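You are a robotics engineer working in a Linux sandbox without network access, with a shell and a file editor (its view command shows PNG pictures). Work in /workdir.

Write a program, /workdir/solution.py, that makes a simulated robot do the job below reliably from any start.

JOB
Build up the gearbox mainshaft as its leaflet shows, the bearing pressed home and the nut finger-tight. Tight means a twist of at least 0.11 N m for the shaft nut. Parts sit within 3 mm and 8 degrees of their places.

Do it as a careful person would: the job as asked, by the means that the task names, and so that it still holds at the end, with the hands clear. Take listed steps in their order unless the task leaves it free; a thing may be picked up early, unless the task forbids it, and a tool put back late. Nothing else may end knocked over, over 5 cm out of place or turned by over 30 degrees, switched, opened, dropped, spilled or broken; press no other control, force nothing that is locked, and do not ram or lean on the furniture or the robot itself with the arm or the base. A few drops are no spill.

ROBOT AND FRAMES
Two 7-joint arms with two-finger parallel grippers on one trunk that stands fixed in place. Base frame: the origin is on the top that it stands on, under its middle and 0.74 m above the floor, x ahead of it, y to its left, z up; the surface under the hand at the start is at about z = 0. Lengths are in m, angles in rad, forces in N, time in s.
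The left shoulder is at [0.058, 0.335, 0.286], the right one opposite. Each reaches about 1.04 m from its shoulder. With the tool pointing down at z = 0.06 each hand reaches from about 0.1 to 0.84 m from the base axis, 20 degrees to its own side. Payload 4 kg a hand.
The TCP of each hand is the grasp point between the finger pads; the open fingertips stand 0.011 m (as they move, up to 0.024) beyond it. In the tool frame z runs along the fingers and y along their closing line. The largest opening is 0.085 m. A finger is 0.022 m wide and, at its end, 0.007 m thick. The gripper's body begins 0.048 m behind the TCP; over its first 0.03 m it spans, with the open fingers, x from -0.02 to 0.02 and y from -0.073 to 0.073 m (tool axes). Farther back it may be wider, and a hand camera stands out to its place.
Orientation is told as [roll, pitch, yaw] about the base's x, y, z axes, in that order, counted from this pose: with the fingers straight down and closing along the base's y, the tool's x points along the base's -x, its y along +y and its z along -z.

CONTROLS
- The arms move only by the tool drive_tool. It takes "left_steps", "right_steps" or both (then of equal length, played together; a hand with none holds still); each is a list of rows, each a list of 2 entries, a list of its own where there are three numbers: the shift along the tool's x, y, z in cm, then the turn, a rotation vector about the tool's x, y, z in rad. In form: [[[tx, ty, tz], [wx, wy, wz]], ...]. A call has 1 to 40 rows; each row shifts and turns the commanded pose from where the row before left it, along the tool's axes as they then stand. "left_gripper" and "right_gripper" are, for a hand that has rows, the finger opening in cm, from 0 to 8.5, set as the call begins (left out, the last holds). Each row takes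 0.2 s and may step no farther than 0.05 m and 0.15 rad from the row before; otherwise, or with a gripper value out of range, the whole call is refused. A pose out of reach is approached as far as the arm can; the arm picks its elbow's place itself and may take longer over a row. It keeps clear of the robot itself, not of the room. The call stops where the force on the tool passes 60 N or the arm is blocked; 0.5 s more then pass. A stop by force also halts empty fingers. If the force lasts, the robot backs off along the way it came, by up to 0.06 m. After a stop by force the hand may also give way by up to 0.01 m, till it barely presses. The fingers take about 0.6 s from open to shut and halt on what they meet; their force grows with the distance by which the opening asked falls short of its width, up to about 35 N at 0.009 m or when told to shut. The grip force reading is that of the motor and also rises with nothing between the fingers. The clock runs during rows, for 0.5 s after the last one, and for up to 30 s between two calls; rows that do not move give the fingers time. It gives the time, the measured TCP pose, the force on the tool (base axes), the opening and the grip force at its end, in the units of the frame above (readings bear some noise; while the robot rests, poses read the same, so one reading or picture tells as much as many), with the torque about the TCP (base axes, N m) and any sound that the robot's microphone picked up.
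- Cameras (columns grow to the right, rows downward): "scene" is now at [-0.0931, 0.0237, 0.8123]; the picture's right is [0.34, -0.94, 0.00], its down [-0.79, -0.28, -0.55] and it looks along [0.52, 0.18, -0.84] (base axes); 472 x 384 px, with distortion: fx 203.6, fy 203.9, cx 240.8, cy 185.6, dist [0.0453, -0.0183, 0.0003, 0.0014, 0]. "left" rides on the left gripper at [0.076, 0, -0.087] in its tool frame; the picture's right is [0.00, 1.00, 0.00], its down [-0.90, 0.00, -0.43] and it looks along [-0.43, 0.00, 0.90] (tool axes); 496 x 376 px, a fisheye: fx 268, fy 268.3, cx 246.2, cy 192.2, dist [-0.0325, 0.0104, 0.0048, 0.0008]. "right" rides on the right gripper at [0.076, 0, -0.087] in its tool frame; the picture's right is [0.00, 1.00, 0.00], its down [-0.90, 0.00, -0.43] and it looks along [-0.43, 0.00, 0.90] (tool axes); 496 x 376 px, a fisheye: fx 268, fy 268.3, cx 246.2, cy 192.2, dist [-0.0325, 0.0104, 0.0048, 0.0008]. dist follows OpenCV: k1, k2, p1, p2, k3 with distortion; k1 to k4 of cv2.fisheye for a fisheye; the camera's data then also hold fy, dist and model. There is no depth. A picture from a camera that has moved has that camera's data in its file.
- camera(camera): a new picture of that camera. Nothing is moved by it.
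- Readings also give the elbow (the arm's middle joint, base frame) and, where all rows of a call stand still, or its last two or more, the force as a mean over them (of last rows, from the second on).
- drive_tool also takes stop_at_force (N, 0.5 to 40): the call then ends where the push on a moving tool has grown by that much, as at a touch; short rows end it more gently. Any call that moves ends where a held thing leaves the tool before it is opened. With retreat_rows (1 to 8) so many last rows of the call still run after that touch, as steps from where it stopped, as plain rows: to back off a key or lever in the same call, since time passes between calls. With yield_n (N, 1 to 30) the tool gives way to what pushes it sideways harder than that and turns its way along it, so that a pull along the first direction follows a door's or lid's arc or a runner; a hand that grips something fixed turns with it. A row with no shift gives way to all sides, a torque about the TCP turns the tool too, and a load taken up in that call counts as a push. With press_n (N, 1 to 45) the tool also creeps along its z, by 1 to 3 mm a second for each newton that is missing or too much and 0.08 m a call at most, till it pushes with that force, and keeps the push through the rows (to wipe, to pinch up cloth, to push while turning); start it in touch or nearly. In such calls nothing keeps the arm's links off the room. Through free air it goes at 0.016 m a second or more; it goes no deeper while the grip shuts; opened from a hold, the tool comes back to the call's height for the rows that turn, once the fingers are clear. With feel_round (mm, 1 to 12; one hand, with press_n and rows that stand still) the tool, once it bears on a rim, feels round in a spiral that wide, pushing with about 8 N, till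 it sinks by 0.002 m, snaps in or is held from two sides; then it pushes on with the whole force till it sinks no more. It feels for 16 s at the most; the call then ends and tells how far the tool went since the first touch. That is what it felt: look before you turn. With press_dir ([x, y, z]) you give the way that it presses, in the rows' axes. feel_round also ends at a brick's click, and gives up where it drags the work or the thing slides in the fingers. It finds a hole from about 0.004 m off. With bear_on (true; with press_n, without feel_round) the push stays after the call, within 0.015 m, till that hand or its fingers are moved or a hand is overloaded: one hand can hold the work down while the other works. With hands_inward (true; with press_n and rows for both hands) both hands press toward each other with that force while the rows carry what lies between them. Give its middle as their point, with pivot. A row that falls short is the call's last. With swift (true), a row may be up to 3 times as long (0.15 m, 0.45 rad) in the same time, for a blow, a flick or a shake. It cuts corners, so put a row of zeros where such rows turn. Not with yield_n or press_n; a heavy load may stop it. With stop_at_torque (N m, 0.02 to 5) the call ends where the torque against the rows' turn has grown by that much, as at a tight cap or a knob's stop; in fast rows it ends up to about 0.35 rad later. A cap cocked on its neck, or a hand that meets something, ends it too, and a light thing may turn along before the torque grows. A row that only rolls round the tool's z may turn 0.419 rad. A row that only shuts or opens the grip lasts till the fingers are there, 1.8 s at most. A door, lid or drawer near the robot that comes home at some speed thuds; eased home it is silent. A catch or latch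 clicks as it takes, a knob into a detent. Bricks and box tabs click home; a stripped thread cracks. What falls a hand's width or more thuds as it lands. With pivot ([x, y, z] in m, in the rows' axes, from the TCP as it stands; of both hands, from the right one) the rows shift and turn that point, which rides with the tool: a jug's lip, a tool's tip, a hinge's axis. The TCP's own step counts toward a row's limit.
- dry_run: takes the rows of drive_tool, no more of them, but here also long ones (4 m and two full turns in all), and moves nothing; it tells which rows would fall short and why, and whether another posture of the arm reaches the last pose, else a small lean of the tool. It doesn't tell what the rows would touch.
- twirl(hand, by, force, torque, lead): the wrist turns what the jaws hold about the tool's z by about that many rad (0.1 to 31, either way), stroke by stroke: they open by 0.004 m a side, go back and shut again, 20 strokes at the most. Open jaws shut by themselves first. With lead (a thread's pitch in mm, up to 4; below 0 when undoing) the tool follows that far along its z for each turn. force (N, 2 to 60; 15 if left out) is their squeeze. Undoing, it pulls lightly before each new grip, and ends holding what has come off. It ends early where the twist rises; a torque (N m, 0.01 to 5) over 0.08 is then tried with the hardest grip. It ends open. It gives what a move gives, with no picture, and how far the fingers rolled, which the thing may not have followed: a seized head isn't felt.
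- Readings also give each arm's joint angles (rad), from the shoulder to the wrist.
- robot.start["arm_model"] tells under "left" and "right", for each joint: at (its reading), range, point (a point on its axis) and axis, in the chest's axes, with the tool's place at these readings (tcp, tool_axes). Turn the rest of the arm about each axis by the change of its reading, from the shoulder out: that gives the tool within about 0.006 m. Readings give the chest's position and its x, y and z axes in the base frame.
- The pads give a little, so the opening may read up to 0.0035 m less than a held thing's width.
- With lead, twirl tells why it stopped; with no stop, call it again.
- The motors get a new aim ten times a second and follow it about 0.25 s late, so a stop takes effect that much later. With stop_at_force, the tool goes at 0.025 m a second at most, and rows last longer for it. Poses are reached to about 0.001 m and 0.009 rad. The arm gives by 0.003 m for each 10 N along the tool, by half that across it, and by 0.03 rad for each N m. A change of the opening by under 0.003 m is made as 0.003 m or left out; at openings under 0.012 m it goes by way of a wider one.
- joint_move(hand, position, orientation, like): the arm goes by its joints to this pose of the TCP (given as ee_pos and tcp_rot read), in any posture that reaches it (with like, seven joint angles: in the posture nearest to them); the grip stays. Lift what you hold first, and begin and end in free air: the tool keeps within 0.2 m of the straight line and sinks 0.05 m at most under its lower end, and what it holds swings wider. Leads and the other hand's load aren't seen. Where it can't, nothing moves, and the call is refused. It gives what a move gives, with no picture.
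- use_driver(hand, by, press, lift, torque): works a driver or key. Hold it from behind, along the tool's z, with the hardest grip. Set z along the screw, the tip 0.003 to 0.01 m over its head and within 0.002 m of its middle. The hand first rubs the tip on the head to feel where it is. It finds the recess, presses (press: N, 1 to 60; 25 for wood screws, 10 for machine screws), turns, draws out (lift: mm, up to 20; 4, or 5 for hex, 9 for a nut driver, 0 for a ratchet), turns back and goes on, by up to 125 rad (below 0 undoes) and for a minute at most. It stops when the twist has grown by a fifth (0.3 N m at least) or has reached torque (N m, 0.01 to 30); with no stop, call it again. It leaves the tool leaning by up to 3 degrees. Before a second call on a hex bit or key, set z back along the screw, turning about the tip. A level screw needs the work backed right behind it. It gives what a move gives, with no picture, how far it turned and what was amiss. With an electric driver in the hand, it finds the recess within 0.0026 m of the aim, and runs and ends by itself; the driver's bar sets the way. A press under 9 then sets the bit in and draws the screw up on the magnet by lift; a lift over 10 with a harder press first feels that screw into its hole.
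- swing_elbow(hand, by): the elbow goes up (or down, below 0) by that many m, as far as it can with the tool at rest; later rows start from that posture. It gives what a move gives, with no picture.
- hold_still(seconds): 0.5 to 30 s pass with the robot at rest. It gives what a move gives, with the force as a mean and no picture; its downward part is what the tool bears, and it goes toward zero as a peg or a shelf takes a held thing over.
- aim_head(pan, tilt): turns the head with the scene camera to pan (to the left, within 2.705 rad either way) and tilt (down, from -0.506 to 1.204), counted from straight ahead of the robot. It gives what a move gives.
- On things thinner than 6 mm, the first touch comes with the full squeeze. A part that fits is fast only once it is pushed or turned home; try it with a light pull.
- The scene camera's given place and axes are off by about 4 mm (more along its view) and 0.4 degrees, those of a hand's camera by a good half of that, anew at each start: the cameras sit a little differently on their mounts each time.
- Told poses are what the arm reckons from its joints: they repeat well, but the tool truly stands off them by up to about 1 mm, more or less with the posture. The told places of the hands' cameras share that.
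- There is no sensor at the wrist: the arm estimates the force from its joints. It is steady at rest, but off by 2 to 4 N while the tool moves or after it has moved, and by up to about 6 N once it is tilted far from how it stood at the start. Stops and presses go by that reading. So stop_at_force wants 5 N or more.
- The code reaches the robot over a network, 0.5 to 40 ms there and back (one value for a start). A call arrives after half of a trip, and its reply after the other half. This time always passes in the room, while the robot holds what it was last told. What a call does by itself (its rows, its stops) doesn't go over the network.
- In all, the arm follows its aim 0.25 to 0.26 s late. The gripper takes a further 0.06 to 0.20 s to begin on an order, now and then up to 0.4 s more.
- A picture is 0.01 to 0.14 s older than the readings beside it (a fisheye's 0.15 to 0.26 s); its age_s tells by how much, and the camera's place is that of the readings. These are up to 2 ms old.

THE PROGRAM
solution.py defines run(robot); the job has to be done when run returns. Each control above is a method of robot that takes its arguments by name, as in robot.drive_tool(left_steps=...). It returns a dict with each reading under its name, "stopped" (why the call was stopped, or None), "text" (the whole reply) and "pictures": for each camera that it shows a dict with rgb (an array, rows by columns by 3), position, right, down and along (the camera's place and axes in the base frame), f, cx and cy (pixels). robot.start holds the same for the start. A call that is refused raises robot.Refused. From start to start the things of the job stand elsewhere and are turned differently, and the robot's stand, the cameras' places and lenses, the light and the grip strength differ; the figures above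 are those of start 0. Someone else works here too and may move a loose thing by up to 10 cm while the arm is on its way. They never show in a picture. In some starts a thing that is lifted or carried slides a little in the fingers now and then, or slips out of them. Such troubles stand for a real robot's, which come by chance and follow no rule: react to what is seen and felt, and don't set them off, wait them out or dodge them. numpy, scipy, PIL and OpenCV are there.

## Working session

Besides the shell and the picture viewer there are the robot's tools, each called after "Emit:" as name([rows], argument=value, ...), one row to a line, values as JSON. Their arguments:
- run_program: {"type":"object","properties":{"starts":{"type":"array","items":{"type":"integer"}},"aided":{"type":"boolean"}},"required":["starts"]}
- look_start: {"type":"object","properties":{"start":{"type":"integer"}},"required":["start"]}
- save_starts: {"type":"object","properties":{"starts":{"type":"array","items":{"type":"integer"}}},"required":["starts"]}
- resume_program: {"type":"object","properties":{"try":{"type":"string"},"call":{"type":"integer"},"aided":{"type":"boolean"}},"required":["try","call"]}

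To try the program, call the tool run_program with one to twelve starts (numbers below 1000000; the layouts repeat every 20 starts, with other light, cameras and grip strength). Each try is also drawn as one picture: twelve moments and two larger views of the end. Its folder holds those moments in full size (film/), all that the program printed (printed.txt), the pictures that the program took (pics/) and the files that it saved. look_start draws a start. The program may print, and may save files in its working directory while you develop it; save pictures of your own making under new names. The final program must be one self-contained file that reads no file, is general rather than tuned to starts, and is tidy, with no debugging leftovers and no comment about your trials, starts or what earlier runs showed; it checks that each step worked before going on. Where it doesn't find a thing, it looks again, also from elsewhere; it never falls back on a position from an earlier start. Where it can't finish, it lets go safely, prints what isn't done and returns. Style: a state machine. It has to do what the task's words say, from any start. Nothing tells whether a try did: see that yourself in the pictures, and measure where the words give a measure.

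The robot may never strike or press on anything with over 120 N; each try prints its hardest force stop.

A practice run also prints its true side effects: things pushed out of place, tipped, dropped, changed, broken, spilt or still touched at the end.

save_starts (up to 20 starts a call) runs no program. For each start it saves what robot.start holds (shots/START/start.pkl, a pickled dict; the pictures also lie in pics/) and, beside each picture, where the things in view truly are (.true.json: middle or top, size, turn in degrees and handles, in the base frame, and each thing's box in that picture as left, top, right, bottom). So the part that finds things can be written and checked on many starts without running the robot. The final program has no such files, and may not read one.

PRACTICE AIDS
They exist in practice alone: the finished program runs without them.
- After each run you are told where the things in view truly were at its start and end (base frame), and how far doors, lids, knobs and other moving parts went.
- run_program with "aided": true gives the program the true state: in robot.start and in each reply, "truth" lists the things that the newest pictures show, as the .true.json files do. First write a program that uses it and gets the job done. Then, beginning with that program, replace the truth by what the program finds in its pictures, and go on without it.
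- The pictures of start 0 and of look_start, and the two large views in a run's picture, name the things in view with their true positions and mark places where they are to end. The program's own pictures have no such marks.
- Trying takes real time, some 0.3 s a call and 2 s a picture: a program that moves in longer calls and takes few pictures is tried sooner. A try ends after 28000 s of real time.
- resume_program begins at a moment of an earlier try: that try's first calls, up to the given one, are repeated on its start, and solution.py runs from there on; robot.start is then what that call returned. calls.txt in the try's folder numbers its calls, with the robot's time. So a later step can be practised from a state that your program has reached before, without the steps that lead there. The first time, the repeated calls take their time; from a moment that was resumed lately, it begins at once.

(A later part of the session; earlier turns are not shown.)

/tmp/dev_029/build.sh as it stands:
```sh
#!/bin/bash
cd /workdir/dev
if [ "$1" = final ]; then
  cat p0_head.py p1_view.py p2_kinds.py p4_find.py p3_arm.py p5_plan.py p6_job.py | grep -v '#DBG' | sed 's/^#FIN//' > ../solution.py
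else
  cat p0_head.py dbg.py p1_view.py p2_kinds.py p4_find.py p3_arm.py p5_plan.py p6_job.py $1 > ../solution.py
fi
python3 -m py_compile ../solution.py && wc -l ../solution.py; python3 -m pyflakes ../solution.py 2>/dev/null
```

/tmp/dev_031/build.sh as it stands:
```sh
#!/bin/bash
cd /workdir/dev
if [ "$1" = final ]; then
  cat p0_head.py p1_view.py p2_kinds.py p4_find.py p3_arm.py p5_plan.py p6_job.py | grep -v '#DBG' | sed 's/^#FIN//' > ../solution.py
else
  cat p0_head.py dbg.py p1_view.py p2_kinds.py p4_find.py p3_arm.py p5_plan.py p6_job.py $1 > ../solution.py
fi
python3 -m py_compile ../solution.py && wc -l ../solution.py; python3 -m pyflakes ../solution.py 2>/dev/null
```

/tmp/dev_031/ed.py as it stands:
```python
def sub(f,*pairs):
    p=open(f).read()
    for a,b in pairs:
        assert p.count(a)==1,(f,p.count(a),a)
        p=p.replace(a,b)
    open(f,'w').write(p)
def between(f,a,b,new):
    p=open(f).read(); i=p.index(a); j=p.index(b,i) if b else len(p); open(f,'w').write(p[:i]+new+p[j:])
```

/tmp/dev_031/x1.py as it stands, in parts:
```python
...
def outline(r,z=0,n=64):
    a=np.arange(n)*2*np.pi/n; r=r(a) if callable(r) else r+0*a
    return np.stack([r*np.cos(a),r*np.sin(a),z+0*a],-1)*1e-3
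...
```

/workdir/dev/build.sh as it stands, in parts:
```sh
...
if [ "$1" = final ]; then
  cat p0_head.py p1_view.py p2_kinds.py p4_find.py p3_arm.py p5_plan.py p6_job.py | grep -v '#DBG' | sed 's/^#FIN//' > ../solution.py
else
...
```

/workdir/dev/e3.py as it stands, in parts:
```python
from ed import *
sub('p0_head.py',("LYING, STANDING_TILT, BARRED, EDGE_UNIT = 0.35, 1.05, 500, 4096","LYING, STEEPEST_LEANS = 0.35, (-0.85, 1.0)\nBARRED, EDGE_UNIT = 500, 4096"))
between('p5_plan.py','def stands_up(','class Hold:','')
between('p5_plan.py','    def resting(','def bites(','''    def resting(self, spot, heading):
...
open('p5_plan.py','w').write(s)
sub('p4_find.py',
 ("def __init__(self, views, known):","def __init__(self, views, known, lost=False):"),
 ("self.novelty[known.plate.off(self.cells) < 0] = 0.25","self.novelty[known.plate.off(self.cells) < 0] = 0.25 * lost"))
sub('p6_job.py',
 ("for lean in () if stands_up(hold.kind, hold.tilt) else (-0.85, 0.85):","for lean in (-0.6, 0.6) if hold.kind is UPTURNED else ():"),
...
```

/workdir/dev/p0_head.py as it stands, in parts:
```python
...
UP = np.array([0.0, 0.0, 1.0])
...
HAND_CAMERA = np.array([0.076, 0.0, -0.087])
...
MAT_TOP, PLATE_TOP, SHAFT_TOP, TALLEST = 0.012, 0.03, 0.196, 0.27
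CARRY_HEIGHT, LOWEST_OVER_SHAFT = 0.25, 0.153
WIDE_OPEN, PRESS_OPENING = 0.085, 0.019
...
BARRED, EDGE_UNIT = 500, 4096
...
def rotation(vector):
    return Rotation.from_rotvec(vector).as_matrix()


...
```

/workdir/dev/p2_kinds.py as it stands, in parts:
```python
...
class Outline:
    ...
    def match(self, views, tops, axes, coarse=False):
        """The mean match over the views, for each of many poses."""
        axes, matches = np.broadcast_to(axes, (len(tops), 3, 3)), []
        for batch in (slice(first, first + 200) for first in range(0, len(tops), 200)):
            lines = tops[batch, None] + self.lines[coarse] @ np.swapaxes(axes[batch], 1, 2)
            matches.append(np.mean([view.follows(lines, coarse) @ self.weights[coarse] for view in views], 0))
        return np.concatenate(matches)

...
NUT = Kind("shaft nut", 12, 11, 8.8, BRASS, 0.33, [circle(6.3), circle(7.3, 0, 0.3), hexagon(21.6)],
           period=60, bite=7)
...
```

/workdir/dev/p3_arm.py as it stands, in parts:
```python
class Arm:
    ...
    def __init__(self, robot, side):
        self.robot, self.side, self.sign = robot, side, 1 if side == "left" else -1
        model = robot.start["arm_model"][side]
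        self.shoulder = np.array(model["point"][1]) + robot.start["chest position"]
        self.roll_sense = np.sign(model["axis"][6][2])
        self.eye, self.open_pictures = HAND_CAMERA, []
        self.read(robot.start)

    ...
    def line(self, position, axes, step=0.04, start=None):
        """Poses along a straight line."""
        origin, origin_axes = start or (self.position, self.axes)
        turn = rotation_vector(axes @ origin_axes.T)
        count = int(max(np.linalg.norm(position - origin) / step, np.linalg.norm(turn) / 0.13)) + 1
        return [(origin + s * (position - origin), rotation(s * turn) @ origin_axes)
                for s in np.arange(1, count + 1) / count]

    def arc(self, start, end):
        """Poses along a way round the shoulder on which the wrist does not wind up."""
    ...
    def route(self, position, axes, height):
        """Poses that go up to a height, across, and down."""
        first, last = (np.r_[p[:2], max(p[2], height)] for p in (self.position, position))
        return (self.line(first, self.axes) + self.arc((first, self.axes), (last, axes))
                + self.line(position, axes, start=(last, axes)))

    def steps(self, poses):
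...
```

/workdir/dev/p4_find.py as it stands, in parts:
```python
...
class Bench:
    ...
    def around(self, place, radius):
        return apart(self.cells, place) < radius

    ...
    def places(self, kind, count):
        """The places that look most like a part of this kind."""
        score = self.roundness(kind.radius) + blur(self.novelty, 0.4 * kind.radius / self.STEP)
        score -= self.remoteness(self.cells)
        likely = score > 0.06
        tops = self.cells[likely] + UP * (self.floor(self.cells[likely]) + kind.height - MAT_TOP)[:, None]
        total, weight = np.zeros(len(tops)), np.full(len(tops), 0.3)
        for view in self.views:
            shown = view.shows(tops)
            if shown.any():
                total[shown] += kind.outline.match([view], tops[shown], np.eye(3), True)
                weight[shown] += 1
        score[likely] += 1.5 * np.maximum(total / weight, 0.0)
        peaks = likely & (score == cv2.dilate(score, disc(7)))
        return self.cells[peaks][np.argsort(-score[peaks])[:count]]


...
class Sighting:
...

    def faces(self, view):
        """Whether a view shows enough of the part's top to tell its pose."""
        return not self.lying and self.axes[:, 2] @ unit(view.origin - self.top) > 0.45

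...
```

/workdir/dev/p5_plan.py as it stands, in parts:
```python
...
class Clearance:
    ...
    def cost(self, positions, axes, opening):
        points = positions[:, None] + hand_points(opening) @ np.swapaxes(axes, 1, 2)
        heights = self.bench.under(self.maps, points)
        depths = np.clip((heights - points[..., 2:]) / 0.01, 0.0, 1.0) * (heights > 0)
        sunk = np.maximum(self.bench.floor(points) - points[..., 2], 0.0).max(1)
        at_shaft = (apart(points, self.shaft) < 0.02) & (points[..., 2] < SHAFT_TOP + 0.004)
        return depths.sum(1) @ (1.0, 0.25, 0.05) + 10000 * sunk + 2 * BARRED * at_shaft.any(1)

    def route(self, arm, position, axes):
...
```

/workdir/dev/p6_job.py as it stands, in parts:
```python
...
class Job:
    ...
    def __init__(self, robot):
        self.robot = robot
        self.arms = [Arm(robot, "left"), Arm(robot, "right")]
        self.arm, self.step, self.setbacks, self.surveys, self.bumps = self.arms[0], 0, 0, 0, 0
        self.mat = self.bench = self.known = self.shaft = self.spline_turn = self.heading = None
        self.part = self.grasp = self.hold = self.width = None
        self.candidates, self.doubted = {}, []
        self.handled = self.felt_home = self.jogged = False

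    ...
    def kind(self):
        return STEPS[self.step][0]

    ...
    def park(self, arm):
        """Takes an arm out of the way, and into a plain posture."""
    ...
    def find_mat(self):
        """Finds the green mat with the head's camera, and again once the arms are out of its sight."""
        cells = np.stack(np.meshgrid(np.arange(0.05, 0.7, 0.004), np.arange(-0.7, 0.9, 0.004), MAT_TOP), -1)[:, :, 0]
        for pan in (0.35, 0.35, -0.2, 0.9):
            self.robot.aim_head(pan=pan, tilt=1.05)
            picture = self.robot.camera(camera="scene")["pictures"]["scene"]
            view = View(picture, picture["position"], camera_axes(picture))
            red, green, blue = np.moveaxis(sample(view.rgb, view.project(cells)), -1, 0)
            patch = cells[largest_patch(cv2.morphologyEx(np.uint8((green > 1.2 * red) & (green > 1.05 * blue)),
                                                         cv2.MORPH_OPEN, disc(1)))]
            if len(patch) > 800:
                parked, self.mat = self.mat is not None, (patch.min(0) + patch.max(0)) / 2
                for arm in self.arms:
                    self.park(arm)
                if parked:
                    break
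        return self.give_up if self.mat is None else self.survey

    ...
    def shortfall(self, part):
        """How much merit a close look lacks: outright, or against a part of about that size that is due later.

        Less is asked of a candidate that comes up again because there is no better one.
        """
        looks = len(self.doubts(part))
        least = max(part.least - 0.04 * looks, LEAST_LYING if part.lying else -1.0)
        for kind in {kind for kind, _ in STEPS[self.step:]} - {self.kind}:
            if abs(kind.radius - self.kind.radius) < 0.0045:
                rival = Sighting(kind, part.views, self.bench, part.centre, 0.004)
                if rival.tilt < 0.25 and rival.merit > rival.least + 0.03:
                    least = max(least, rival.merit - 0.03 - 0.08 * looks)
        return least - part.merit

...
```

```bash
cd /workdir/dev; cp -r /workdir/dev/p[0-6]_*.py /tmp/ ; python - <<'E'
from ed import *
sub('p0_head.py',("CARRY_HEIGHT, LOWEST_OVER_SHAFT = 0.25, 0.153","CARRY_HEIGHT, LOWEST_OVER_SHAFT, FARTHEST_BEHIND_MAT = 0.25, 0.153, 0.3"))
sub('p3_arm.py',("        self.eye, self.open_pictures = HAND_CAMERA, []\n","        self.eye, self.open_pictures, self.farthest = HAND_CAMERA, [], np.inf\n"),
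('''        """Poses that go up to a height, across, and down."""
        first, last = (np.r_[p[:2], max(p[2], height)] for p in (self.position, position))
        return (self.line(first, self.axes) + self.arc((first, self.axes), (last, axes))
                + self.line(position, axes, start=(last, axes)))
''','''        """Poses that go up to a height, across without swinging out to the wall, and down."""
        first, last = (np.r_[p[:2], max(p[2], height)] for p in (self.position, position))
        bounds = max(self.farthest, first[0], last[0]), np.inf, np.inf
        across = [(np.minimum(p, bounds), a) for p, a in self.arc((first, self.axes), (last, axes))]
        return self.line(first, self.axes) + across + self.line(position, axes, start=(last, axes))
'''))
sub('p5_plan.py',('''        return depths.sum(1) @ (1.0, 0.25, 0.05) + 10000 * sunk + 2 * BARRED * at_shaft.any(1)
''','''        at_wall = points[..., 0] > self.bench.mat.centre[0] + FARTHEST_BEHIND_MAT + 0.12
        return depths.sum(1) @ (1.0, 0.25, 0.05) + 10000 * sunk + 2 * BARRED * (at_shaft | at_wall).any(1)
'''))
sub('p4_find.py',('''        likely = score > 0.06
''','''        likely = (score > 0.06) & (self.cells[..., 0] < self.mat.centre[0] + FARTHEST_BEHIND_MAT)
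'''),
('''    def faces(self, view):
''','''    def looks_round(self):
        """Whether the outline fits about as well once it is turned by half its period."""
        fitted, turned = (self.kind.outline.match(self.views, self.top[None], self.axes @ rotation(turn * UP))[0]
                          for turn in (0.0, self.kind.period / 2))
        return fitted - turned < 0.07

    def faces(self, view):
'''))
sub('p6_job.py',("                if rival.tilt < 0.25 and rival.merit > rival.least + 0.03:\n",
"                if rival.tilt < 0.25 and rival.merit > rival.least + 0.03 and not (kind is NUT and rival.looks_round()):\n"),
('''                for arm in self.arms:
                    self.park(arm)
                if parked:
''','''                for arm in self.arms:
                    arm.farthest = self.mat[0] + FARTHEST_BEHIND_MAT
                    self.park(arm)
                if parked:
'''),
('''        for arm in self.arms:
            bench.novelty[bench.around(arm.shoulder, 0.11)] = 0.0
''','''        at_bases = np.any([bench.around(arm.shoulder, 0.11) for arm in self.arms], 0)
        bench.novelty[at_bases & ~(self.handled and bench.around(self.grasp.part.centre, 0.04))] = 0.0
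'''))
E
grep -n "self.grasp\b" p6_job.py; grep -n "handled" p6_job.py p4_find.py
```

```text
18:        self.part = self.grasp = self.hold = self.width = None
135:        bench.novelty[at_bases & ~(self.handled and bench.around(self.grasp.part.centre, 0.04))] = 0.0
264:            self.grasp = grasp = self.plan_grasp([arm], steadiness)
288:        arm, grasp, kind = self.arm, self.grasp, self.grasp.part.kind
p6_job.py:20:        self.handled = self.felt_home = self.jogged = False
p6_job.py:126:        bench = Bench(views, self.known, self.handled)
p6_job.py:135:        bench.novelty[at_bases & ~(self.handled and bench.around(self.grasp.part.centre, 0.04))] = 0.0
p6_job.py:308:        self.known, self.handled, self.bumps = self.bench, True, 0
p6_job.py:548:        self.step, self.setbacks, self.doubted, self.handled = self.step + 1, 0, [], False
p4_find.py:41:    def __init__(self, views, known, handled=False):
p4_find.py:56:            self.novelty[known.plate.off(self.cells) < 0] = 0.25 * handled
```

```bash
cd /workdir/dev; python - <<'E'
from ed import *
sub('p6_job.py',('''        at_bases = np.any([bench.around(arm.shoulder, 0.11) for arm in self.arms], 0)
        bench.novelty[at_bases & ~(self.handled and bench.around(self.grasp.part.centre, 0.04))] = 0.0
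''','''        for arm in self.arms:
            bench.novelty[bench.around(arm.shoulder, 0.11) & ~bench.around(self.taken_from, 0.04)] = 0.0
'''),
("        self.candidates, self.doubted = {}, []\n","        self.candidates, self.doubted, self.taken_from = {}, [], np.full(2, np.inf)\n"),
("        self.known, self.handled, self.bumps = self.bench, True, 0\n","        self.known, self.taken_from, self.handled, self.bumps = self.bench, self.part.centre, True, 0\n"),
("                if rival.tilt < 0.25 and rival.merit > rival.least + 0.03 and not (kind is NUT and rival.looks_round()):\n",
"                flatless = kind is NUT and rival.looks_round()\n                if rival.tilt < 0.25 and rival.merit > rival.least + 0.03 and not flatless:\n"))
E
./build.sh final; awk 'length>120' ../solution.py; python -m pyflakes ../solution.py 2>&1 | head; ./build.sh
```

```text
1422 ../solution.py
python3.13: No module named pyflakes
1502 ../solution.py
```

Emit:
run_program(starts=[230,241,247,248,249,250], aided=true)

```text
start 230: the program ran to its end; ended at 1181 s after 671 calls; force stops 0; side effects: none; picture: runs/038_start230/film.png
truly, at the start (base frame, m): thrust collar middle [0.46, 0.485, 0.022], turned -90.0 degrees; bronze bush middle [0.297, 0.341, 0.02], turned -78.0 degrees; large golden gear middle [0.346, 0.404, 0.019], turned -6.0 degrees; thrust collar middle [0.418, 0.423, 0.015], turned -89.0 degrees; double sliding gear middle [0.518, 0.446, 0.02], turned -96.0 degrees; thrust collar middle [0.375, 0.055, 0.015], turned -64.0 degrees; bronze bush middle [0.432, 0.349, 0.02], turned -37.0 degrees; black gear middle [0.521, -0.055, 0.007], turned 5.0 degrees; small splined gear middle [0.527, 0.106, 0.007], turned 10.0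 degrees; thrust collar middle [0.46, 0.015, 0.022], turned -90.0 degrees; seal sleeve middle [0.14, 0.316, 0.005], turned 4.0 degrees; ball bearing middle [0.527, 0.284, 0.006], turned -104.0 degrees; shaft nut middle [0.349, 0.113, 0.018], turned -55.0 degrees; burnt armature middle [0.44, -0.104, 0.06], turned -90.0 degrees; gearbox mainshaft middle [0.365, 0.25, 0.104], turned -90.0 degrees; end cover middle [0.295, -0.11, 0.014], turned -90.0 degrees
truly, at the end (base frame, m): thrust collar middle [0.364, 0.25, 0.157], turned -166.0 degrees; large golden gear middle [0.365, 0.249, 0.071], turned -9.0 degrees; thrust collar middle [0.364, 0.25, 0.082], turned -169.0 degrees; double sliding gear middle [0.365, 0.25, 0.102], turned 149.0 degrees; black gear middle [0.364, 0.251, 0.132], turned 43.0 degrees; small splined gear middle [0.365, 0.25, 0.147], turned -151.0 degrees; seal sleeve middle [0.365, 0.25, 0.178], turned -26.0 degrees; ball bearing middle [0.365, 0.25, 0.167], turned 0.0 degrees; shaft nut middle [0.365, 0.25, 0.188], turned -60.0 degrees; starter case middle [0.355, -0.335, 0.071], turned -90.0 degrees; new armature middle [0.44, -0.176, 0.06], turned -90.0 degrees; starter motor leaflet middle [0.659, -0.335, 0.133], turned -90.0 degrees; burnt armature middle [0.44, -0.104, 0.06], turned -90.0 degrees; cam carrier middle [0.355, 0.69, 0.009], turned -90.0 degrees; brush plate middle [0.295, -0.205, 0.006], turned -90.0 degrees; armature stand middle [0.44, -0.14, 0.015], turned -90.0 degrees
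thrust collar: slipped out of the fingers
double sliding gear: something else lies there
double sliding gear: slipped out of the fingers
black gear: slipped out of the fingers
thrust collar: something else lies there
The mainshaft is built up.

start 241: the program ran to its end; ended at 1312 s after 691 calls; force stops 0; side effects: none; picture: runs/038_start241/film.png
truly, at the start (base frame, m): thrust collar middle [0.36, 0.485, 0.022], turned -90.0 degrees; bronze bush middle [0.149, 0.363, 0.02], turned 39.0 degrees; large golden gear middle [0.25, 0.41, 0.019], turned -118.0 degrees; thrust collar middle [0.36, 0.423, 0.022], turned -90.0 degrees; double sliding gear middle [0.094, 0.43, 0.02], turned -2.0 degrees; thrust collar middle [0.308, 0.122, 0.015], turned -119.0 degrees; bronze bush middle [0.126, 0.183, 0.02], turned 77.0 degrees; black gear middle [0.159, 0.073, 0.019], turned 131.0 degrees; small splined gear middle [0.279, 0.057, 0.019], turned 155.0 degrees; thrust collar middle [0.36, 0.015, 0.022], turned -90.0 degrees; seal sleeve middle [0.336, 0.34, 0.017], turned 161.0 degrees; ball bearing middle [0.145, 0.292, 0.018], turned -167.0 degrees; shaft nut middle [0.533, 0.027, 0.006], turned -117.0 degrees; spark plug middle [0.387, 0.592, 0.048], turned -90.0 degrees; dowel pin middle [0.387, 0.63, 0.021], turned -90.0 degrees; burnt armature middle [0.34, -0.104, 0.06], turned -90.0 degrees
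truly, at the end (base frame, m): large golden gear middle [0.264, 0.251, 0.071], turned 164.0 degrees; thrust collar middle [0.265, 0.25, 0.082], turned 60.0 degrees; double sliding gear middle [0.265, 0.25, 0.102], turned -150.0 degrees; thrust collar middle [0.265, 0.25, 0.122], turned -168.0 degrees; bronze bush middle [0.27, 0.212, 0.038], turned 79.0 degrees; black gear middle [0.159, 0.073, 0.019], turned 131.0 degrees; small splined gear middle [0.279, 0.057, 0.019], turned 155.0 degrees; thrust collar middle [0.36, 0.015, 0.022], turned -90.0 degrees; seal sleeve middle [0.336, 0.34, 0.017], turned 161.0 degrees; ball bearing middle [0.145, 0.292, 0.018], turned -167.0 degrees; shaft nut middle [0.533, 0.027, 0.006], turned -117.0 degrees; starter motor leaflet middle [0.559, -0.335, 0.133], turned -90.0 degrees; new armature middle [0.34, -0.176, 0.06], turned -90.0 degrees; starter case middle [0.255, -0.335, 0.071], turned -90.0 degrees; cam carrier middle [0.255, 0.69, 0.009], turned -90.0 degrees; cylinder head leaflet middle [0.559, 0.83, 0.133], turned -90.0 degrees
double sliding gear: something else lies there
double sliding gear: slipped out of the fingers
double sliding gear: the grip is not as wide as the part
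double sliding gear: has been moved
bronze bush: slipped out of the fingers
bronze bush: something else lies there
bronze bush: something else lies there
bronze bush: something else lies there
bronze bush: something else lies there
bronze bush: something else lies there
bronze bush: something else lies there
bronze bush: something else lies there
bronze bush: something else lies there
bronze bush: something else lies there
bronze bush: something else lies there
bronze bush: something else lies there
bronze bush: out of reach
bronze bush: something else lies there
bronze bush: something else lies there
bronze bush: something else lies there
bronze bush: something else lies there
bronze bush: something else lies there
bronze bush: something else lies there
bronze bush: something else lies there
bronze bush: something else lies there
bronze bush: something else lies there
bronze bush: something else lies there
bronze bush: something else lies there
bronze bush: something else lies there
Not done: bronze bush, black gear, small splined gear, thrust collar, ball bearing, seal sleeve, shaft nut

start 247: the program ran to its end; ended at 952 s after 520 calls; force stops 0; side effects: none; picture: runs/038_start247/film.png
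truly, at the start (base frame, m): thrust collar middle [0.341, 0.234, 0.015], turned -116.0 degrees; bronze bush middle [0.147, 0.108, 0.013], turned -91.0 degrees; large golden gear middle [0.14, 0.174, 0.014], turned -129.0 degrees; thrust collar middle [0.308, 0.175, 0.015], turned -69.0 degrees; double sliding gear middle [0.33, -0.082, 0.029], turned -180.0 degrees; thrust collar middle [0.412, -0.068, 0.015], turned -92.0 degrees; bronze bush middle [0.482, -0.218, 0.008], turned 54.0 degrees; black gear middle [0.341, -0.17, 0.019], turned -96.0 degrees; small splined gear middle [0.222, -0.18, 0.019], turned 43.0 degrees; thrust collar middle [0.41, -0.185, 0.022], turned -90.0 degrees; seal sleeve middle [0.228, -0.114, 0.017], turned 118.0 degrees; ball bearing middle [0.21, -0.038, 0.018], turned -7.0 degrees; shaft nut middle [0.328, -0.28, 0.006], turned 80.0 degrees; mainshaft leaflet middle [0.606, 0.117, 0.133], turned -86.0 degrees; gearbox mainshaft middle [0.315, 0.05, 0.104], turned -90.0 degrees; burnt armature middle [0.39, -0.304, 0.06], turned -90.0 degrees
truly, at the end (base frame, m): large golden gear middle [0.314, 0.05, 0.071], turned -118.0 degrees; double sliding gear middle [0.315, 0.05, 0.102], turned -90.0 degrees; black gear middle [0.315, 0.049, 0.132], turned -90.0 degrees; small splined gear middle [0.315, 0.05, 0.147], turned -90.0 degrees; seal sleeve middle [0.315, 0.05, 0.178], turned 118.0 degrees; ball bearing middle [0.315, 0.05, 0.167], turned 7.0 degrees; shaft nut middle [0.315, 0.05, 0.188], turned -60.0 degrees; starter case middle [0.305, -0.535, 0.071], turned -90.0 degrees; new armature middle [0.39, -0.376, 0.06], turned -90.0 degrees; cam carrier middle [0.305, 0.49, 0.009], turned -90.0 degrees; brush plate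 middle [0.245, -0.405, 0.006], turned -90.0 degrees; blue inlet camshaft middle [0.402, 0.835, 0.034], turned -90.0 degrees; burnt armature middle [0.39, -0.304, 0.06], turned -90.0 degrees; cam carrier middle [0.305, 0.438, 0.009], turned -90.0 degrees; starter motor leaflet middle [0.609, -0.535, 0.133], turned -90.0 degrees; dowel pin middle [0.437, 0.468, 0.021], turned -90.0 degrees
bronze bush: something else lies there
thrust collar: slipped out of the fingers
The mainshaft is built up.

start 248: the program ran to its end; ended at 948 s after 541 calls; force stops 0; side effects: none; picture: runs/038_start248/film.png
truly, at the start (base frame, m): thrust collar middle [0.268, 0.113, 0.015], turned -130.0 degrees; bronze bush middle [0.116, -0.024, 0.02], turned 49.0 degrees; large golden gear middle [0.08, 0.167, 0.007], turned -108.0 degrees; thrust collar middle [0.313, 0.208, 0.015], turned -58.0 degrees; double sliding gear middle [0.173, 0.182, 0.029], turned 169.0 degrees; thrust collar middle [0.299, -0.218, 0.015], turned -81.0 degrees; bronze bush middle [0.435, 0.131, 0.008], turned 89.0 degrees; black gear middle [0.289, -0.146, 0.019], turned -116.0 degrees; small splined gear middle [0.183, -0.118, 0.019], turned 75.0 degrees; thrust collar middle [0.36, -0.235, 0.022], turned -90.0 degrees; seal sleeve middle [0.388, -0.047, 0.017], turned 156.0 degrees; ball bearing middle [0.273, 0.275, 0.016], turned -174.0 degrees; shaft nut middle [0.192, -0.185, 0.018], turned -100.0 degrees; spark plug middle [0.387, 0.342, 0.048], turned -90.0 degrees; burnt armature middle [0.34, -0.354, 0.06], turned -90.0 degrees; mainshaft leaflet middle [0.562, -0.028, 0.133], turned -90.0 degrees
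truly, at the end (base frame, m): large golden gear middle [0.265, 0.001, 0.071], turned -94.0 degrees; double sliding gear middle [0.265, 0.0, 0.102], turned -91.0 degrees; black gear middle [0.265, 0.0, 0.132], turned -121.0 degrees; small splined gear middle [0.265, 0.0, 0.147], turned 30.0 degrees; seal sleeve middle [0.265, 0.0, 0.178], turned 79.0 degrees; ball bearing middle [0.265, 0.0, 0.167], turned -158.0 degrees; shaft nut middle [0.265, 0.0, 0.188], turned -120.0 degrees; starter case middle [0.255, -0.585, 0.071], turned -90.0 degrees; new armature middle [0.34, -0.426, 0.06], turned -90.0 degrees; starter motor leaflet middle [0.559, -0.585, 0.133], turned -90.0 degrees; cylinder head leaflet middle [0.558, 0.58, 0.133], turned -90.0 degrees; cam carrier middle [0.255, 0.44, 0.009], turned -90.0 degrees; burnt armature middle [0.34, -0.354, 0.06], turned -90.0 degrees; brush plate middle [0.195, -0.455, 0.006], turned -90.0 degrees; dowel pin middle [0.387, 0.418, 0.021], turned -90.0 degrees; cam carrier middle [0.255, 0.388, 0.009], turned -90.0 degrees
thrust collar: slipped out of the fingers
The mainshaft is built up.

start 249: the program ran to its end; ended at 1329 s after 789 calls; force stops 0; side effects: ms slider on the floor; picture: runs/038_start249/film.png
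truly, at the start (base frame, m): thrust collar middle [0.36, 0.485, 0.022], turned -90.0 degrees; bronze bush middle [0.116, 0.142, 0.02], turned 73.0 degrees; large golden gear middle [0.444, 0.519, 0.007], turned -109.0 degrees; thrust collar middle [0.294, 0.344, 0.015], turned -66.0 degrees; double sliding gear middle [0.149, 0.235, 0.029], turned -157.0 degrees; thrust collar middle [0.296, 0.017, 0.015], turned -88.0 degrees; bronze bush middle [0.096, 0.082, 0.008], turned 110.0 degrees; black gear middle [0.283, 0.13, 0.019], turned 133.0 degrees; small splined gear middle [0.19, 0.105, 0.019], turned 165.0 degrees; thrust collar middle [0.362, 0.103, 0.019], turned -92.0 degrees; seal sleeve middle [0.358, 0.294, 0.017], turned -44.0 degrees; ball bearing middle [0.193, 0.443, 0.018], turned 140.0 degrees; shaft nut middle [0.267, 0.438, 0.018], turned -35.0 degrees; burnt armature middle [0.34, -0.104, 0.06], turned -90.0 degrees; spark plug middle [0.387, 0.592, 0.048], turned -90.0 degrees; mainshaft leaflet middle [0.535, 0.249, 0.133], turned -85.0 degrees
truly, at the end (base frame, m): thrust collar middle [0.36, 0.485, 0.022], turned -90.0 degrees; bronze bush middle [0.116, 0.142, 0.02], turned 73.0 degrees; large golden gear middle [0.265, 0.249, 0.071], turned -170.0 degrees; thrust collar middle [0.265, 0.25, 0.082], turned -134.0 degrees; black gear middle [0.283, 0.13, 0.019], turned 133.0 degrees; small splined gear middle [0.19, 0.105, 0.019], turned 165.0 degrees; thrust collar middle [0.362, 0.103, 0.019], turned -92.0 degrees; seal sleeve middle [0.358, 0.294, 0.017], turned -44.0 degrees; ball bearing middle [0.193, 0.443, 0.018], turned 140.0 degrees; shaft nut middle [0.267, 0.438, 0.018], turned -35.0 degrees; starter motor leaflet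 middle [0.559, -0.335, 0.133], turned -90.0 degrees; new armature middle [0.34, -0.176, 0.06], turned -90.0 degrees; starter case middle [0.255, -0.335, 0.071], turned -90.0 degrees; cylinder head leaflet middle [0.558, 0.83, 0.133], turned -90.0 degrees; cam carrier middle [0.255, 0.69, 0.009], turned -90.0 degrees; dowel pin middle [0.387, 0.668, 0.021], turned -90.0 degrees
large golden gear: slipped out of the fingers
large golden gear: slipped out of the fingers
thrust collar: slipped out of the fingers
double sliding gear: out of reach
double sliding gear: something else lies there
double sliding gear: slipped out of the fingers
double sliding gear: has been moved
double sliding gear: something else lies there
double sliding gear: out of reach
double sliding gear: something else lies there
double sliding gear: something else lies there
double sliding gear: something else lies there
double sliding gear: something else lies there
double sliding gear: something else lies there
double sliding gear: something else lies there
double sliding gear: out of reach
double sliding gear: something else lies there
double sliding gear: something else lies there
double sliding gear: something else lies there
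double sliding gear: something else lies there
double sliding gear: something else lies there
double sliding gear: out of reach
double sliding gear: out of reach
double sliding gear: something else lies there
double sliding gear: something else lies there
double sliding gear: out of reach
double sliding gear: something else lies there
Not done: double sliding gear, thrust collar, bronze bush, black gear, small splined gear, thrust collar, ball bearing, seal sleeve, shaft nut

start 250: the program ran to its end; ended at 991 s after 579 calls; force stops 0; side effects: none; picture: runs/038_start250/film.png
truly, at the start (base frame, m): thrust collar middle [0.46, 0.485, 0.022], turned -90.0 degrees; bronze bush middle [0.298, 0.341, 0.02], turned -78.0 degrees; large golden gear middle [0.346, 0.403, 0.019], turned -6.0 degrees; thrust collar middle [0.418, 0.423, 0.015], turned -89.0 degrees; double sliding gear middle [0.518, 0.445, 0.02], turned -96.0 degrees; thrust collar middle [0.375, 0.055, 0.015], turned -64.0 degrees; bronze bush middle [0.432, 0.349, 0.02], turned -37.0 degrees; black gear middle [0.521, -0.055, 0.007], turned 5.0 degrees; small splined gear middle [0.527, 0.106, 0.007], turned 10.0 degrees; thrust collar middle [0.46, 0.015, 0.022], turned -90.0 degrees; seal sleeve middle [0.14, 0.315, 0.005], turned 4.0 degrees; ball bearing middle [0.527, 0.284, 0.006], turned -104.0 degrees; shaft nut middle [0.349, 0.113, 0.018], turned -55.0 degrees; burnt armature middle [0.44, -0.104, 0.06], turned -90.0 degrees; new armature middle [0.44, -0.176, 0.06], turned -90.0 degrees; spark plug middle [0.487, 0.592, 0.048], turned -90.0 degrees
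truly, at the end (base frame, m): large golden gear middle [0.364, 0.249, 0.071], turned -8.0 degrees; thrust collar middle [0.365, 0.25, 0.082], turned -150.0 degrees; double sliding gear middle [0.365, 0.25, 0.102], turned 89.0 degrees; black gear middle [0.366, 0.25, 0.132], turned 43.0 degrees; small splined gear middle [0.365, 0.25, 0.147], turned 90.0 degrees; thrust collar middle [0.365, 0.251, 0.157], turned -135.0 degrees; seal sleeve middle [0.365, 0.25, 0.178], turned -12.0 degrees; ball bearing middle [0.365, 0.25, 0.167], turned -14.0 degrees; shaft nut middle [0.365, 0.25, 0.188], turned -59.0 degrees; starter case middle [0.355, -0.335, 0.071], turned -90.0 degrees; new armature middle [0.44, -0.176, 0.06], turned -90.0 degrees; starter motor leaflet middle [0.659, -0.335, 0.133], turned -90.0 degrees; cam carrier middle [0.355, 0.69, 0.009], turned -90.0 degrees; burnt armature middle [0.44, -0.104, 0.06], turned -90.0 degrees; brush plate middle [0.295, -0.205, 0.006], turned -90.0 degrees; cam carrier middle [0.355, 0.638, 0.009], turned -90.0 degrees
thrust collar: slipped out of the fingers
seal sleeve: something else lies there
The mainshaft is built up.
```

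```bash
cd /workdir; cat runs/038_start241/debug.txt | awk '/6 bronze/{f=1} f' | cut -c1-190 | head -120
```

```text
[6 bronze bush] choose t=637 real=606 pic=69 mem=398
     candidates [0.42, 0.13, 0.12, 0.09, 0.09]
[6 bronze bush] inspect t=637 real=615 pic=69 mem=398
     grasp right [0.126 0.183 0.037] heading 1.31 tilt 0.0  lean 0.0 cost 1.7
     from [0.088 0.117 0.079] cost 0.0 effort 0.858
     look merit 0.5 [0.127 0.183 0.021] tilt 9 err [1.3 0.1 1.4] true tilt 0
[6 bronze bush] approach t=656 real=626 pic=70 mem=398
     grasp right [0.124 0.182 0.04 ] heading 1.4 tilt -0.0  lean 0.16 cost 1.5
     hover merit 0.54 [0.126 0.183 0.02 ] tilt 0 err [ 0.1 -0.3  0.1] true tilt 0
     grasp right [0.126 0.183 0.039] heading 1.31 tilt 0.0  lean 0.0 cost 1.7
[6 bronze bush] take t=659 real=630 pic=71 mem=398
     closed 0.026 off [ 0.285 -0.046  0.083] hold [-0.1 -0.  11. ] 0.006
[6 bronze bush] set_down t=668 real=634 pic=71 mem=398
     set down [0.292 0.132 0.012]
     ! [0.292 0.132 0.208] stopped in row 10 (right hand): the held thing left the tool; the commanded pose is now the measured one ['heard: thud']
     SLID [-0.5  0.  19.1 -0.4] -> [ 89.1 -81.9 137.7  -0.1] at [0.292 0.132 0.208] gap 0.0
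[6 bronze bush] recover t=671 real=637 pic=71 mem=399
     SETBACK slipped out of the fingers
[6 bronze bush] survey t=672 real=638 pic=71 mem=399
     unwind right [ 0.393 -0.349  0.38 ] [1.749, -0.297, 1.48, 1.606, 0.29, 1.559, -0.319]
     unwound [ 0.393 -0.35   0.38 ] [-0.183, 0.052, -0.129, 1.573, 0.007, 1.517, 0.01] None
     stand [0.265 0.246 0.196] -0.014 0.523 [0.256 0.25  0.   ] [0.141 0.27 ]
[6 bronze bush] choose t=705 real=665 pic=79 mem=399
     candidates [(0.31, 0.5), (0.01, 0.5), (-0.04, 0.5), (-0.14, 0.5), 0.05]
[6 bronze bush] inspect t=705 real=672 pic=79 mem=399
     grasp left [0.273 0.202 0.059] heading -1.31 tilt -0.4  lean 0.4 cost 8.5
     from [0.337 0.249 0.127] cost 0.046 effort 1.512
     look merit 0.06 [0.271 0.211 0.039] tilt 10 err [ 1.  -0.6  1. ] true tilt 0
     SETBACK something else lies there
[6 bronze bush] choose t=721 real=681 pic=80 mem=399
[6 bronze bush] inspect t=721 real=681 pic=80 mem=399
     grasp left [0.312 0.217 0.054] heading -1.82 tilt 0.8  lean 1.04 cost 170.8
     from [0.3   0.313 0.128] cost 0.0 effort 1.444
     look merit -0.34 [0.293 0.228 0.043] tilt 93 err [23.3 16.4  4.7] true tilt 0
     SETBACK something else lies there
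[6 bronze bush] survey t=727 real=687 pic=81 mem=399
     stand [0.265 0.25  0.196] -0.009 0.539 [0.256 0.25  0.   ] [0.27  0.141]
[6 bronze bush] choose t=756 real=712 pic=89 mem=401
     candidates [(0.21, 0.5), 0.16, 0.08, 0.08, 0.05]
[6 bronze bush] inspect t=756 real=719 pic=89 mem=401
     grasp left [0.27  0.203 0.057] heading -1.57 tilt -0.4  lean 0.4 cost 7.0
     from [0.336 0.251 0.127] cost 0.0 effort 1.455
     look merit 0.03 [0.271 0.213 0.037] tilt 0 err [ 1.2  0.8 -1.1] true tilt 0
     SETBACK something else lies there
[6 bronze bush] choose t=779 real=731 pic=90 mem=401
[6 bronze bush] inspect t=779 real=731 pic=90 mem=401
     grasp left [ 0.305 -0.173  0.035] heading -2.76 tilt -0.71  lean 0.5 cost 15.5
     from [ 0.256 -0.206  0.111] cost 0.171 effort 4.105
     look merit 0.03 [ 0.32  -0.189  0.007] tilt 0 err [  49.6 -400.7  -30.9] true tilt 0
     SETBACK something else lies there
[6 bronze bush] choose t=789 real=738 pic=91 mem=401
[6 bronze bush] inspect t=789 real=738 pic=91 mem=401
     grasp left [0.316 0.641 0.026] heading 0.52 tilt 0.0  lean 0.0 cost 2.9
     from [0.242 0.621 0.069] cost 0.042 effort 0.858
     look merit -0.02 [0.317 0.64  0.007] tilt 0 err [ 52.2 389.9 -64. ] true tilt 0
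     SETBACK something else lies there
[6 bronze bush] survey t=799 real=745 pic=92 mem=401
     stand [0.265 0.247 0.196] 0.007 0.478 [0.256 0.249 0.   ] [0.141 0.27 ]
[6 bronze bush] choose t=827 real=769 pic=100 mem=417
     candidates [(-0.07, 0.5), (-0.16, 0.5), 0.03, 0.01, 0.01]
[6 bronze bush] inspect t=827 real=776 pic=100 mem=417
     grasp left [0.299 0.293 0.055] heading 1.73 tilt 0.8  lean 0.77 cost 21.7
     from [0.338 0.221 0.124] cost 0.321 effort 1.389
     look merit -0.27 [0.292 0.279 0.043] tilt 93 err [ 27.2  28.8 -28.5] true tilt 0
     SETBACK something else lies there
[6 bronze bush] choose t=848 real=784 pic=101 mem=417
[6 bronze bush] inspect t=848 real=784 pic=101 mem=417
     tried 1
     grasp left [0.233 0.286 0.06 ] heading 1.6 tilt 1.2  lean 0.44 cost 34.3
     from [0.228 0.195 0.126] cost 0.15 effort 1.281
     look merit -0.35 [0.236 0.285 0.043] tilt 91 err [-28.7  34.6 -28.1] true tilt 0
     SETBACK something else lies there
[6 bronze bush] choose t=863 real=794 pic=102 mem=417
[6 bronze bush] inspect t=863 real=794 pic=102 mem=417
     grasp left [0.391 0.672 0.031] heading 1.31 tilt 0.0  lean 0.0 cost 10.3
     from [0.391 0.596 0.069] cost 0.079 effort 0.858
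     look merit -0.1 [0.387 0.672 0.014] tilt 88 err [122.  422.2 -57.3] true tilt 0
     SETBACK something else lies there
[6 bronze bush] survey t=871 real=801 pic=103 mem=417
     stand [0.265 0.251 0.196] -0.024 0.506 [0.256 0.25  0.   ] [0.27  0.141]
[6 bronze bush] choose t=901 real=824 pic=111 mem=447
     candidates [0.07, 0.04, 0.03, (-0.19, 0.5), -0.02]
[6 bronze bush] inspect t=901 real=830 pic=111 mem=447
     grasp left [0.194 0.642 0.026] heading 2.62 tilt 0.0  lean 0.0 cost 3.9
     from [0.26  0.604 0.068] cost 0.0 effort 0.784
     look merit -0.1 [0.198 0.638 0.014] tilt 93 err [-66.7 388.4 -57.3] true tilt 0
     SETBACK something else lies there
[6 bronze bush] choose t=920 real=838 pic=112 mem=447
[6 bronze bush] inspect t=920 real=838 pic=112 mem=447
     grasp left [0.197 0.692 0.029] heading 2.36 tilt 0.4  lean 0.4 cost 6.0
     from [0.248 0.64  0.068] cost 0.1 effort 0.896
     look merit -0.11 [0.198 0.691 0.013] tilt 90 err [-66.8 441.3 -58.1] true tilt 0
     SETBACK something else lies there
[6 bronze bush] choose t=924 real=843 pic=113 mem=447
[6 bronze bush] inspect t=924 real=843 pic=113 mem=447
     grasp left [0.337 0.34  0.037] heading 2.36 tilt 0.0  lean 0.0 cost 1.5
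     from [0.337 0.416 0.077] cost 0.0 effort 1.307
     look merit -0.28 [0.336 0.341 0.02 ] tilt 0 err [ 70.6  90.5 -50.9] true tilt 0
     SETBACK something else lies there
[6 bronze bush] survey t=934 real=849 pic=114 mem=447
     ! [0.515 0.569 0.365]  ['left hand out of reach, approached as far as the arm can: row 20 (row 20: joint 1 at its end (1 is at the shoulder); short by 0.04 m and 0.052 rad)']
     ! [0.515 0.57  0.366]  ['left hand out of reach, approached as far as the arm can: row 2 (row 2: joint 1 at its end (1 is at the shoulder); short by 0.033 m and 0.035 rad)']
     ! [0.515 0.571 0.365]  ['left hand out of reach, approached as far as the arm can: row 2 (row 2: joint 1 at its end (1 is at the shoulder); short by 0.037 m and 0.052 rad)']
     unwind left [0.515 0.571 0.365] [-3.06, -0.792, -1.546, 1.119, -0.948, 1.847, 0.365]
     unwound [0.277 0.85  0.38 ] [-1.147, 0.658, 0.089, 0.686, -0.056, 1.799, 0.033] None
     stand [0.265 0.247 0.196] -0.009 0.531 [0.255 0.25  0.   ] [0.141 0.27 ]
[6 bronze bush] choose t=970 real=878 pic=122 mem=447
     candidates [(0.0, 0.5), (-0.13, 0.5), 0.01, -0.01, (0.26, 0.5)]
[6 bronze bush] inspect t=970 real=883 pic=122 mem=447
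     none playable 3
     SETBACK out of reach
[6 bronze bush] choose t=983 real=890 pic=122 mem=447
[6 bronze bush] inspect t=983 real=891 pic=122 mem=447
     grasp left [0.303 0.208 0.055] heading -1.47 tilt 0.8  lean 0.77 cost 19.8
     from [0.248 0.16  0.124] cost 0.094 effort 1.676
     look merit -0.31 [0.301 0.227 0.043] tilt 90 err [31.  14.9  5.4] true tilt 0
     SETBACK something else lies there
[6 bronze bush] choose t=991 real=896 pic=123 mem=447
[6 bronze bush] inspect t=991 real=896 pic=123 mem=447
     grasp left [0.317 0.694 0.029] heading 0.79 tilt 0.2  lean 0.2 cost 6.4
```

```bash
cd /workdir; cat runs/038_start249/debug.txt | awk '/4 double/{f=1} f' | cut -c1-190 | head -60
```

```text
[4 double sliding gear] choose t=503 real=490 pic=60 mem=400
     candidates [0.11, 0.08, 0.07, -0.07, -0.07]
[4 double sliding gear] inspect t=503 real=506 pic=60 mem=400
     none playable 60
     SETBACK out of reach
[4 double sliding gear] choose t=524 real=561 pic=60 mem=400
[4 double sliding gear] inspect t=524 real=561 pic=60 mem=400
     grasp left [0.284 0.132 0.054] heading 1.09 tilt 0.0  lean 0.0 cost 1.2
     from [0.246 0.066 0.097] cost 0.0 effort 0.795
     look merit 0.14 [0.283 0.127 0.033] tilt 31 err [ 133.6 -108.2    4. ] true tilt 0
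     SETBACK something else lies there
[4 double sliding gear] survey t=537 real=568 pic=61 mem=400
     ! [0.497 0.576 0.365]  ['left hand out of reach, approached as far as the arm can: row 20 (row 20: joint 1 at its end (1 is at the shoulder); short by 0.028 m and 0.035 rad)']
     ! [0.498 0.577 0.364]  ['left hand out of reach, approached as far as the arm can: row 2 (row 2: joint 1 at its end (1 is at the shoulder); short by 0.035 m and 0.052 rad)']
     ! [0.497 0.578 0.366]  ['left hand out of reach, approached as far as the arm can: row 2 (row 2: joint 1 at its end (1 is at the shoulder); short by 0.035 m and 0.052 rad)']
     unwind left [0.497 0.578 0.366] [-3.06, -0.764, -1.557, 1.162, -0.904, 1.822, 0.403]
     unwound [0.28  0.848 0.379] [-1.131, 0.658, 0.119, 0.689, -0.075, 1.803, 0.037] None
     stand [0.264 0.253 0.196] 0.004 0.511 [0.256 0.251 0.   ] [0.14  0.271]
[4 double sliding gear] choose t=574 real=599 pic=69 mem=400
     candidates [0.06, -0.02, -0.06, -0.08, -0.09]
[4 double sliding gear] inspect t=574 real=621 pic=69 mem=400
     tried 1
     grasp right [0.149 0.237 0.056] heading -0.91 tilt 0.0  lean 0.0 cost 1.7
     from [0.084 0.199 0.099] cost 0.0 effort 1.155
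     look merit 0.44 [0.149 0.236 0.03 ] tilt 0 err [-0.2  0.6  0.6] true tilt 0
[4 double sliding gear] approach t=601 real=635 pic=70 mem=400
     tried 7
     grasp right [0.152 0.232 0.058] heading 2.23 tilt 0.2  lean 0.2 cost 4.0
     hover merit 0.26 [0.149 0.236 0.03 ] tilt 0 err [-0.1  0.5  0.6] true tilt 0
     tried 2
     grasp right [0.149 0.236 0.056] heading 1.18 tilt 0.0  lean 0.0 cost 2.0
     hover merit 0.34 [0.149 0.236 0.029] tilt 0 err [-0.2  0.6  0.3] true tilt 0
     grasp right [0.149 0.236 0.056] heading 1.18 tilt 0.0  lean 0.0 cost 2.0
[4 double sliding gear] take t=613 real=650 pic=72 mem=400
     closed 0.04 off [-0.025  0.025 -0.437] hold [-0.   0.   8.9] 0.002
[4 double sliding gear] set_down t=623 real=655 pic=72 mem=400
     set down [0.244 0.046 0.012]
[4 double sliding gear] inspect t=634 real=664 pic=72 mem=400
     grasp left [0.244 0.046 0.055] heading 1.05 tilt 0.0  lean 0.0 cost 1.2
     from [ 0.206 -0.019  0.099] cost 0.05 effort 0.784
     look merit 0.47 [0.244 0.047 0.03 ] tilt 0 err [0.2 0.8 1.1] true tilt 0
[4 double sliding gear] approach t=647 real=672 pic=73 mem=400
     grasp left [0.244 0.047 0.056] heading 1.06 tilt 0.0  lean 0.0 cost 1.2
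     hover merit 0.33 [0.244 0.047 0.03 ] tilt 0 err [-0.1  0.9  1. ] true tilt 0
     grasp left [0.244 0.047 0.056] heading 1.05 tilt 0.0  lean 0.0 cost 1.2
[4 double sliding gear] take t=650 real=678 pic=74 mem=400
     closed 0.04 off [-0.066  0.625  0.514] hold [-0.5  0.   9.8] -0.002
[4 double sliding gear] aim t=660 real=684 pic=74 mem=400
     ! [0.282 0.328 0.249] stopped in row 27 (left hand): the held thing left the tool; the commanded pose is now the measured one ['heard: thud']
     SLID [-0.7  0.2 28.4 -0.3] -> [ 78.5 106.1 208.  152.9] at [0.282 0.328 0.249] gap 0.03
[4 double sliding gear] recover t=666 real=689 pic=74 mem=400
     SLID [ 78.5 106.1 208.  152.9] -> [231.1 440.9 262.   66.9] at [0.282 0.328 0.249] gap 0.0
     SETBACK slipped out of the fingers
[4 double sliding gear] survey t=667 real=690 pic=74 mem=400
     ! [0.154 0.677 0.289]  ['heard: thud']
     stand [0.266 0.248 0.196] -0.005 0.482 [0.256 0.25  0.   ] [0.269 0.141]
[4 double sliding gear] choose t=696 real=714 pic=82 mem=424
     candidates [(-0.09, 1.0), (-0.12, 0.5), (-0.12, 0.5), (-0.15, 0.5), (-0.17, 0.5)]
[4 double sliding gear] inspect t=696 real=733 pic=82 mem=424
     tried 1
```

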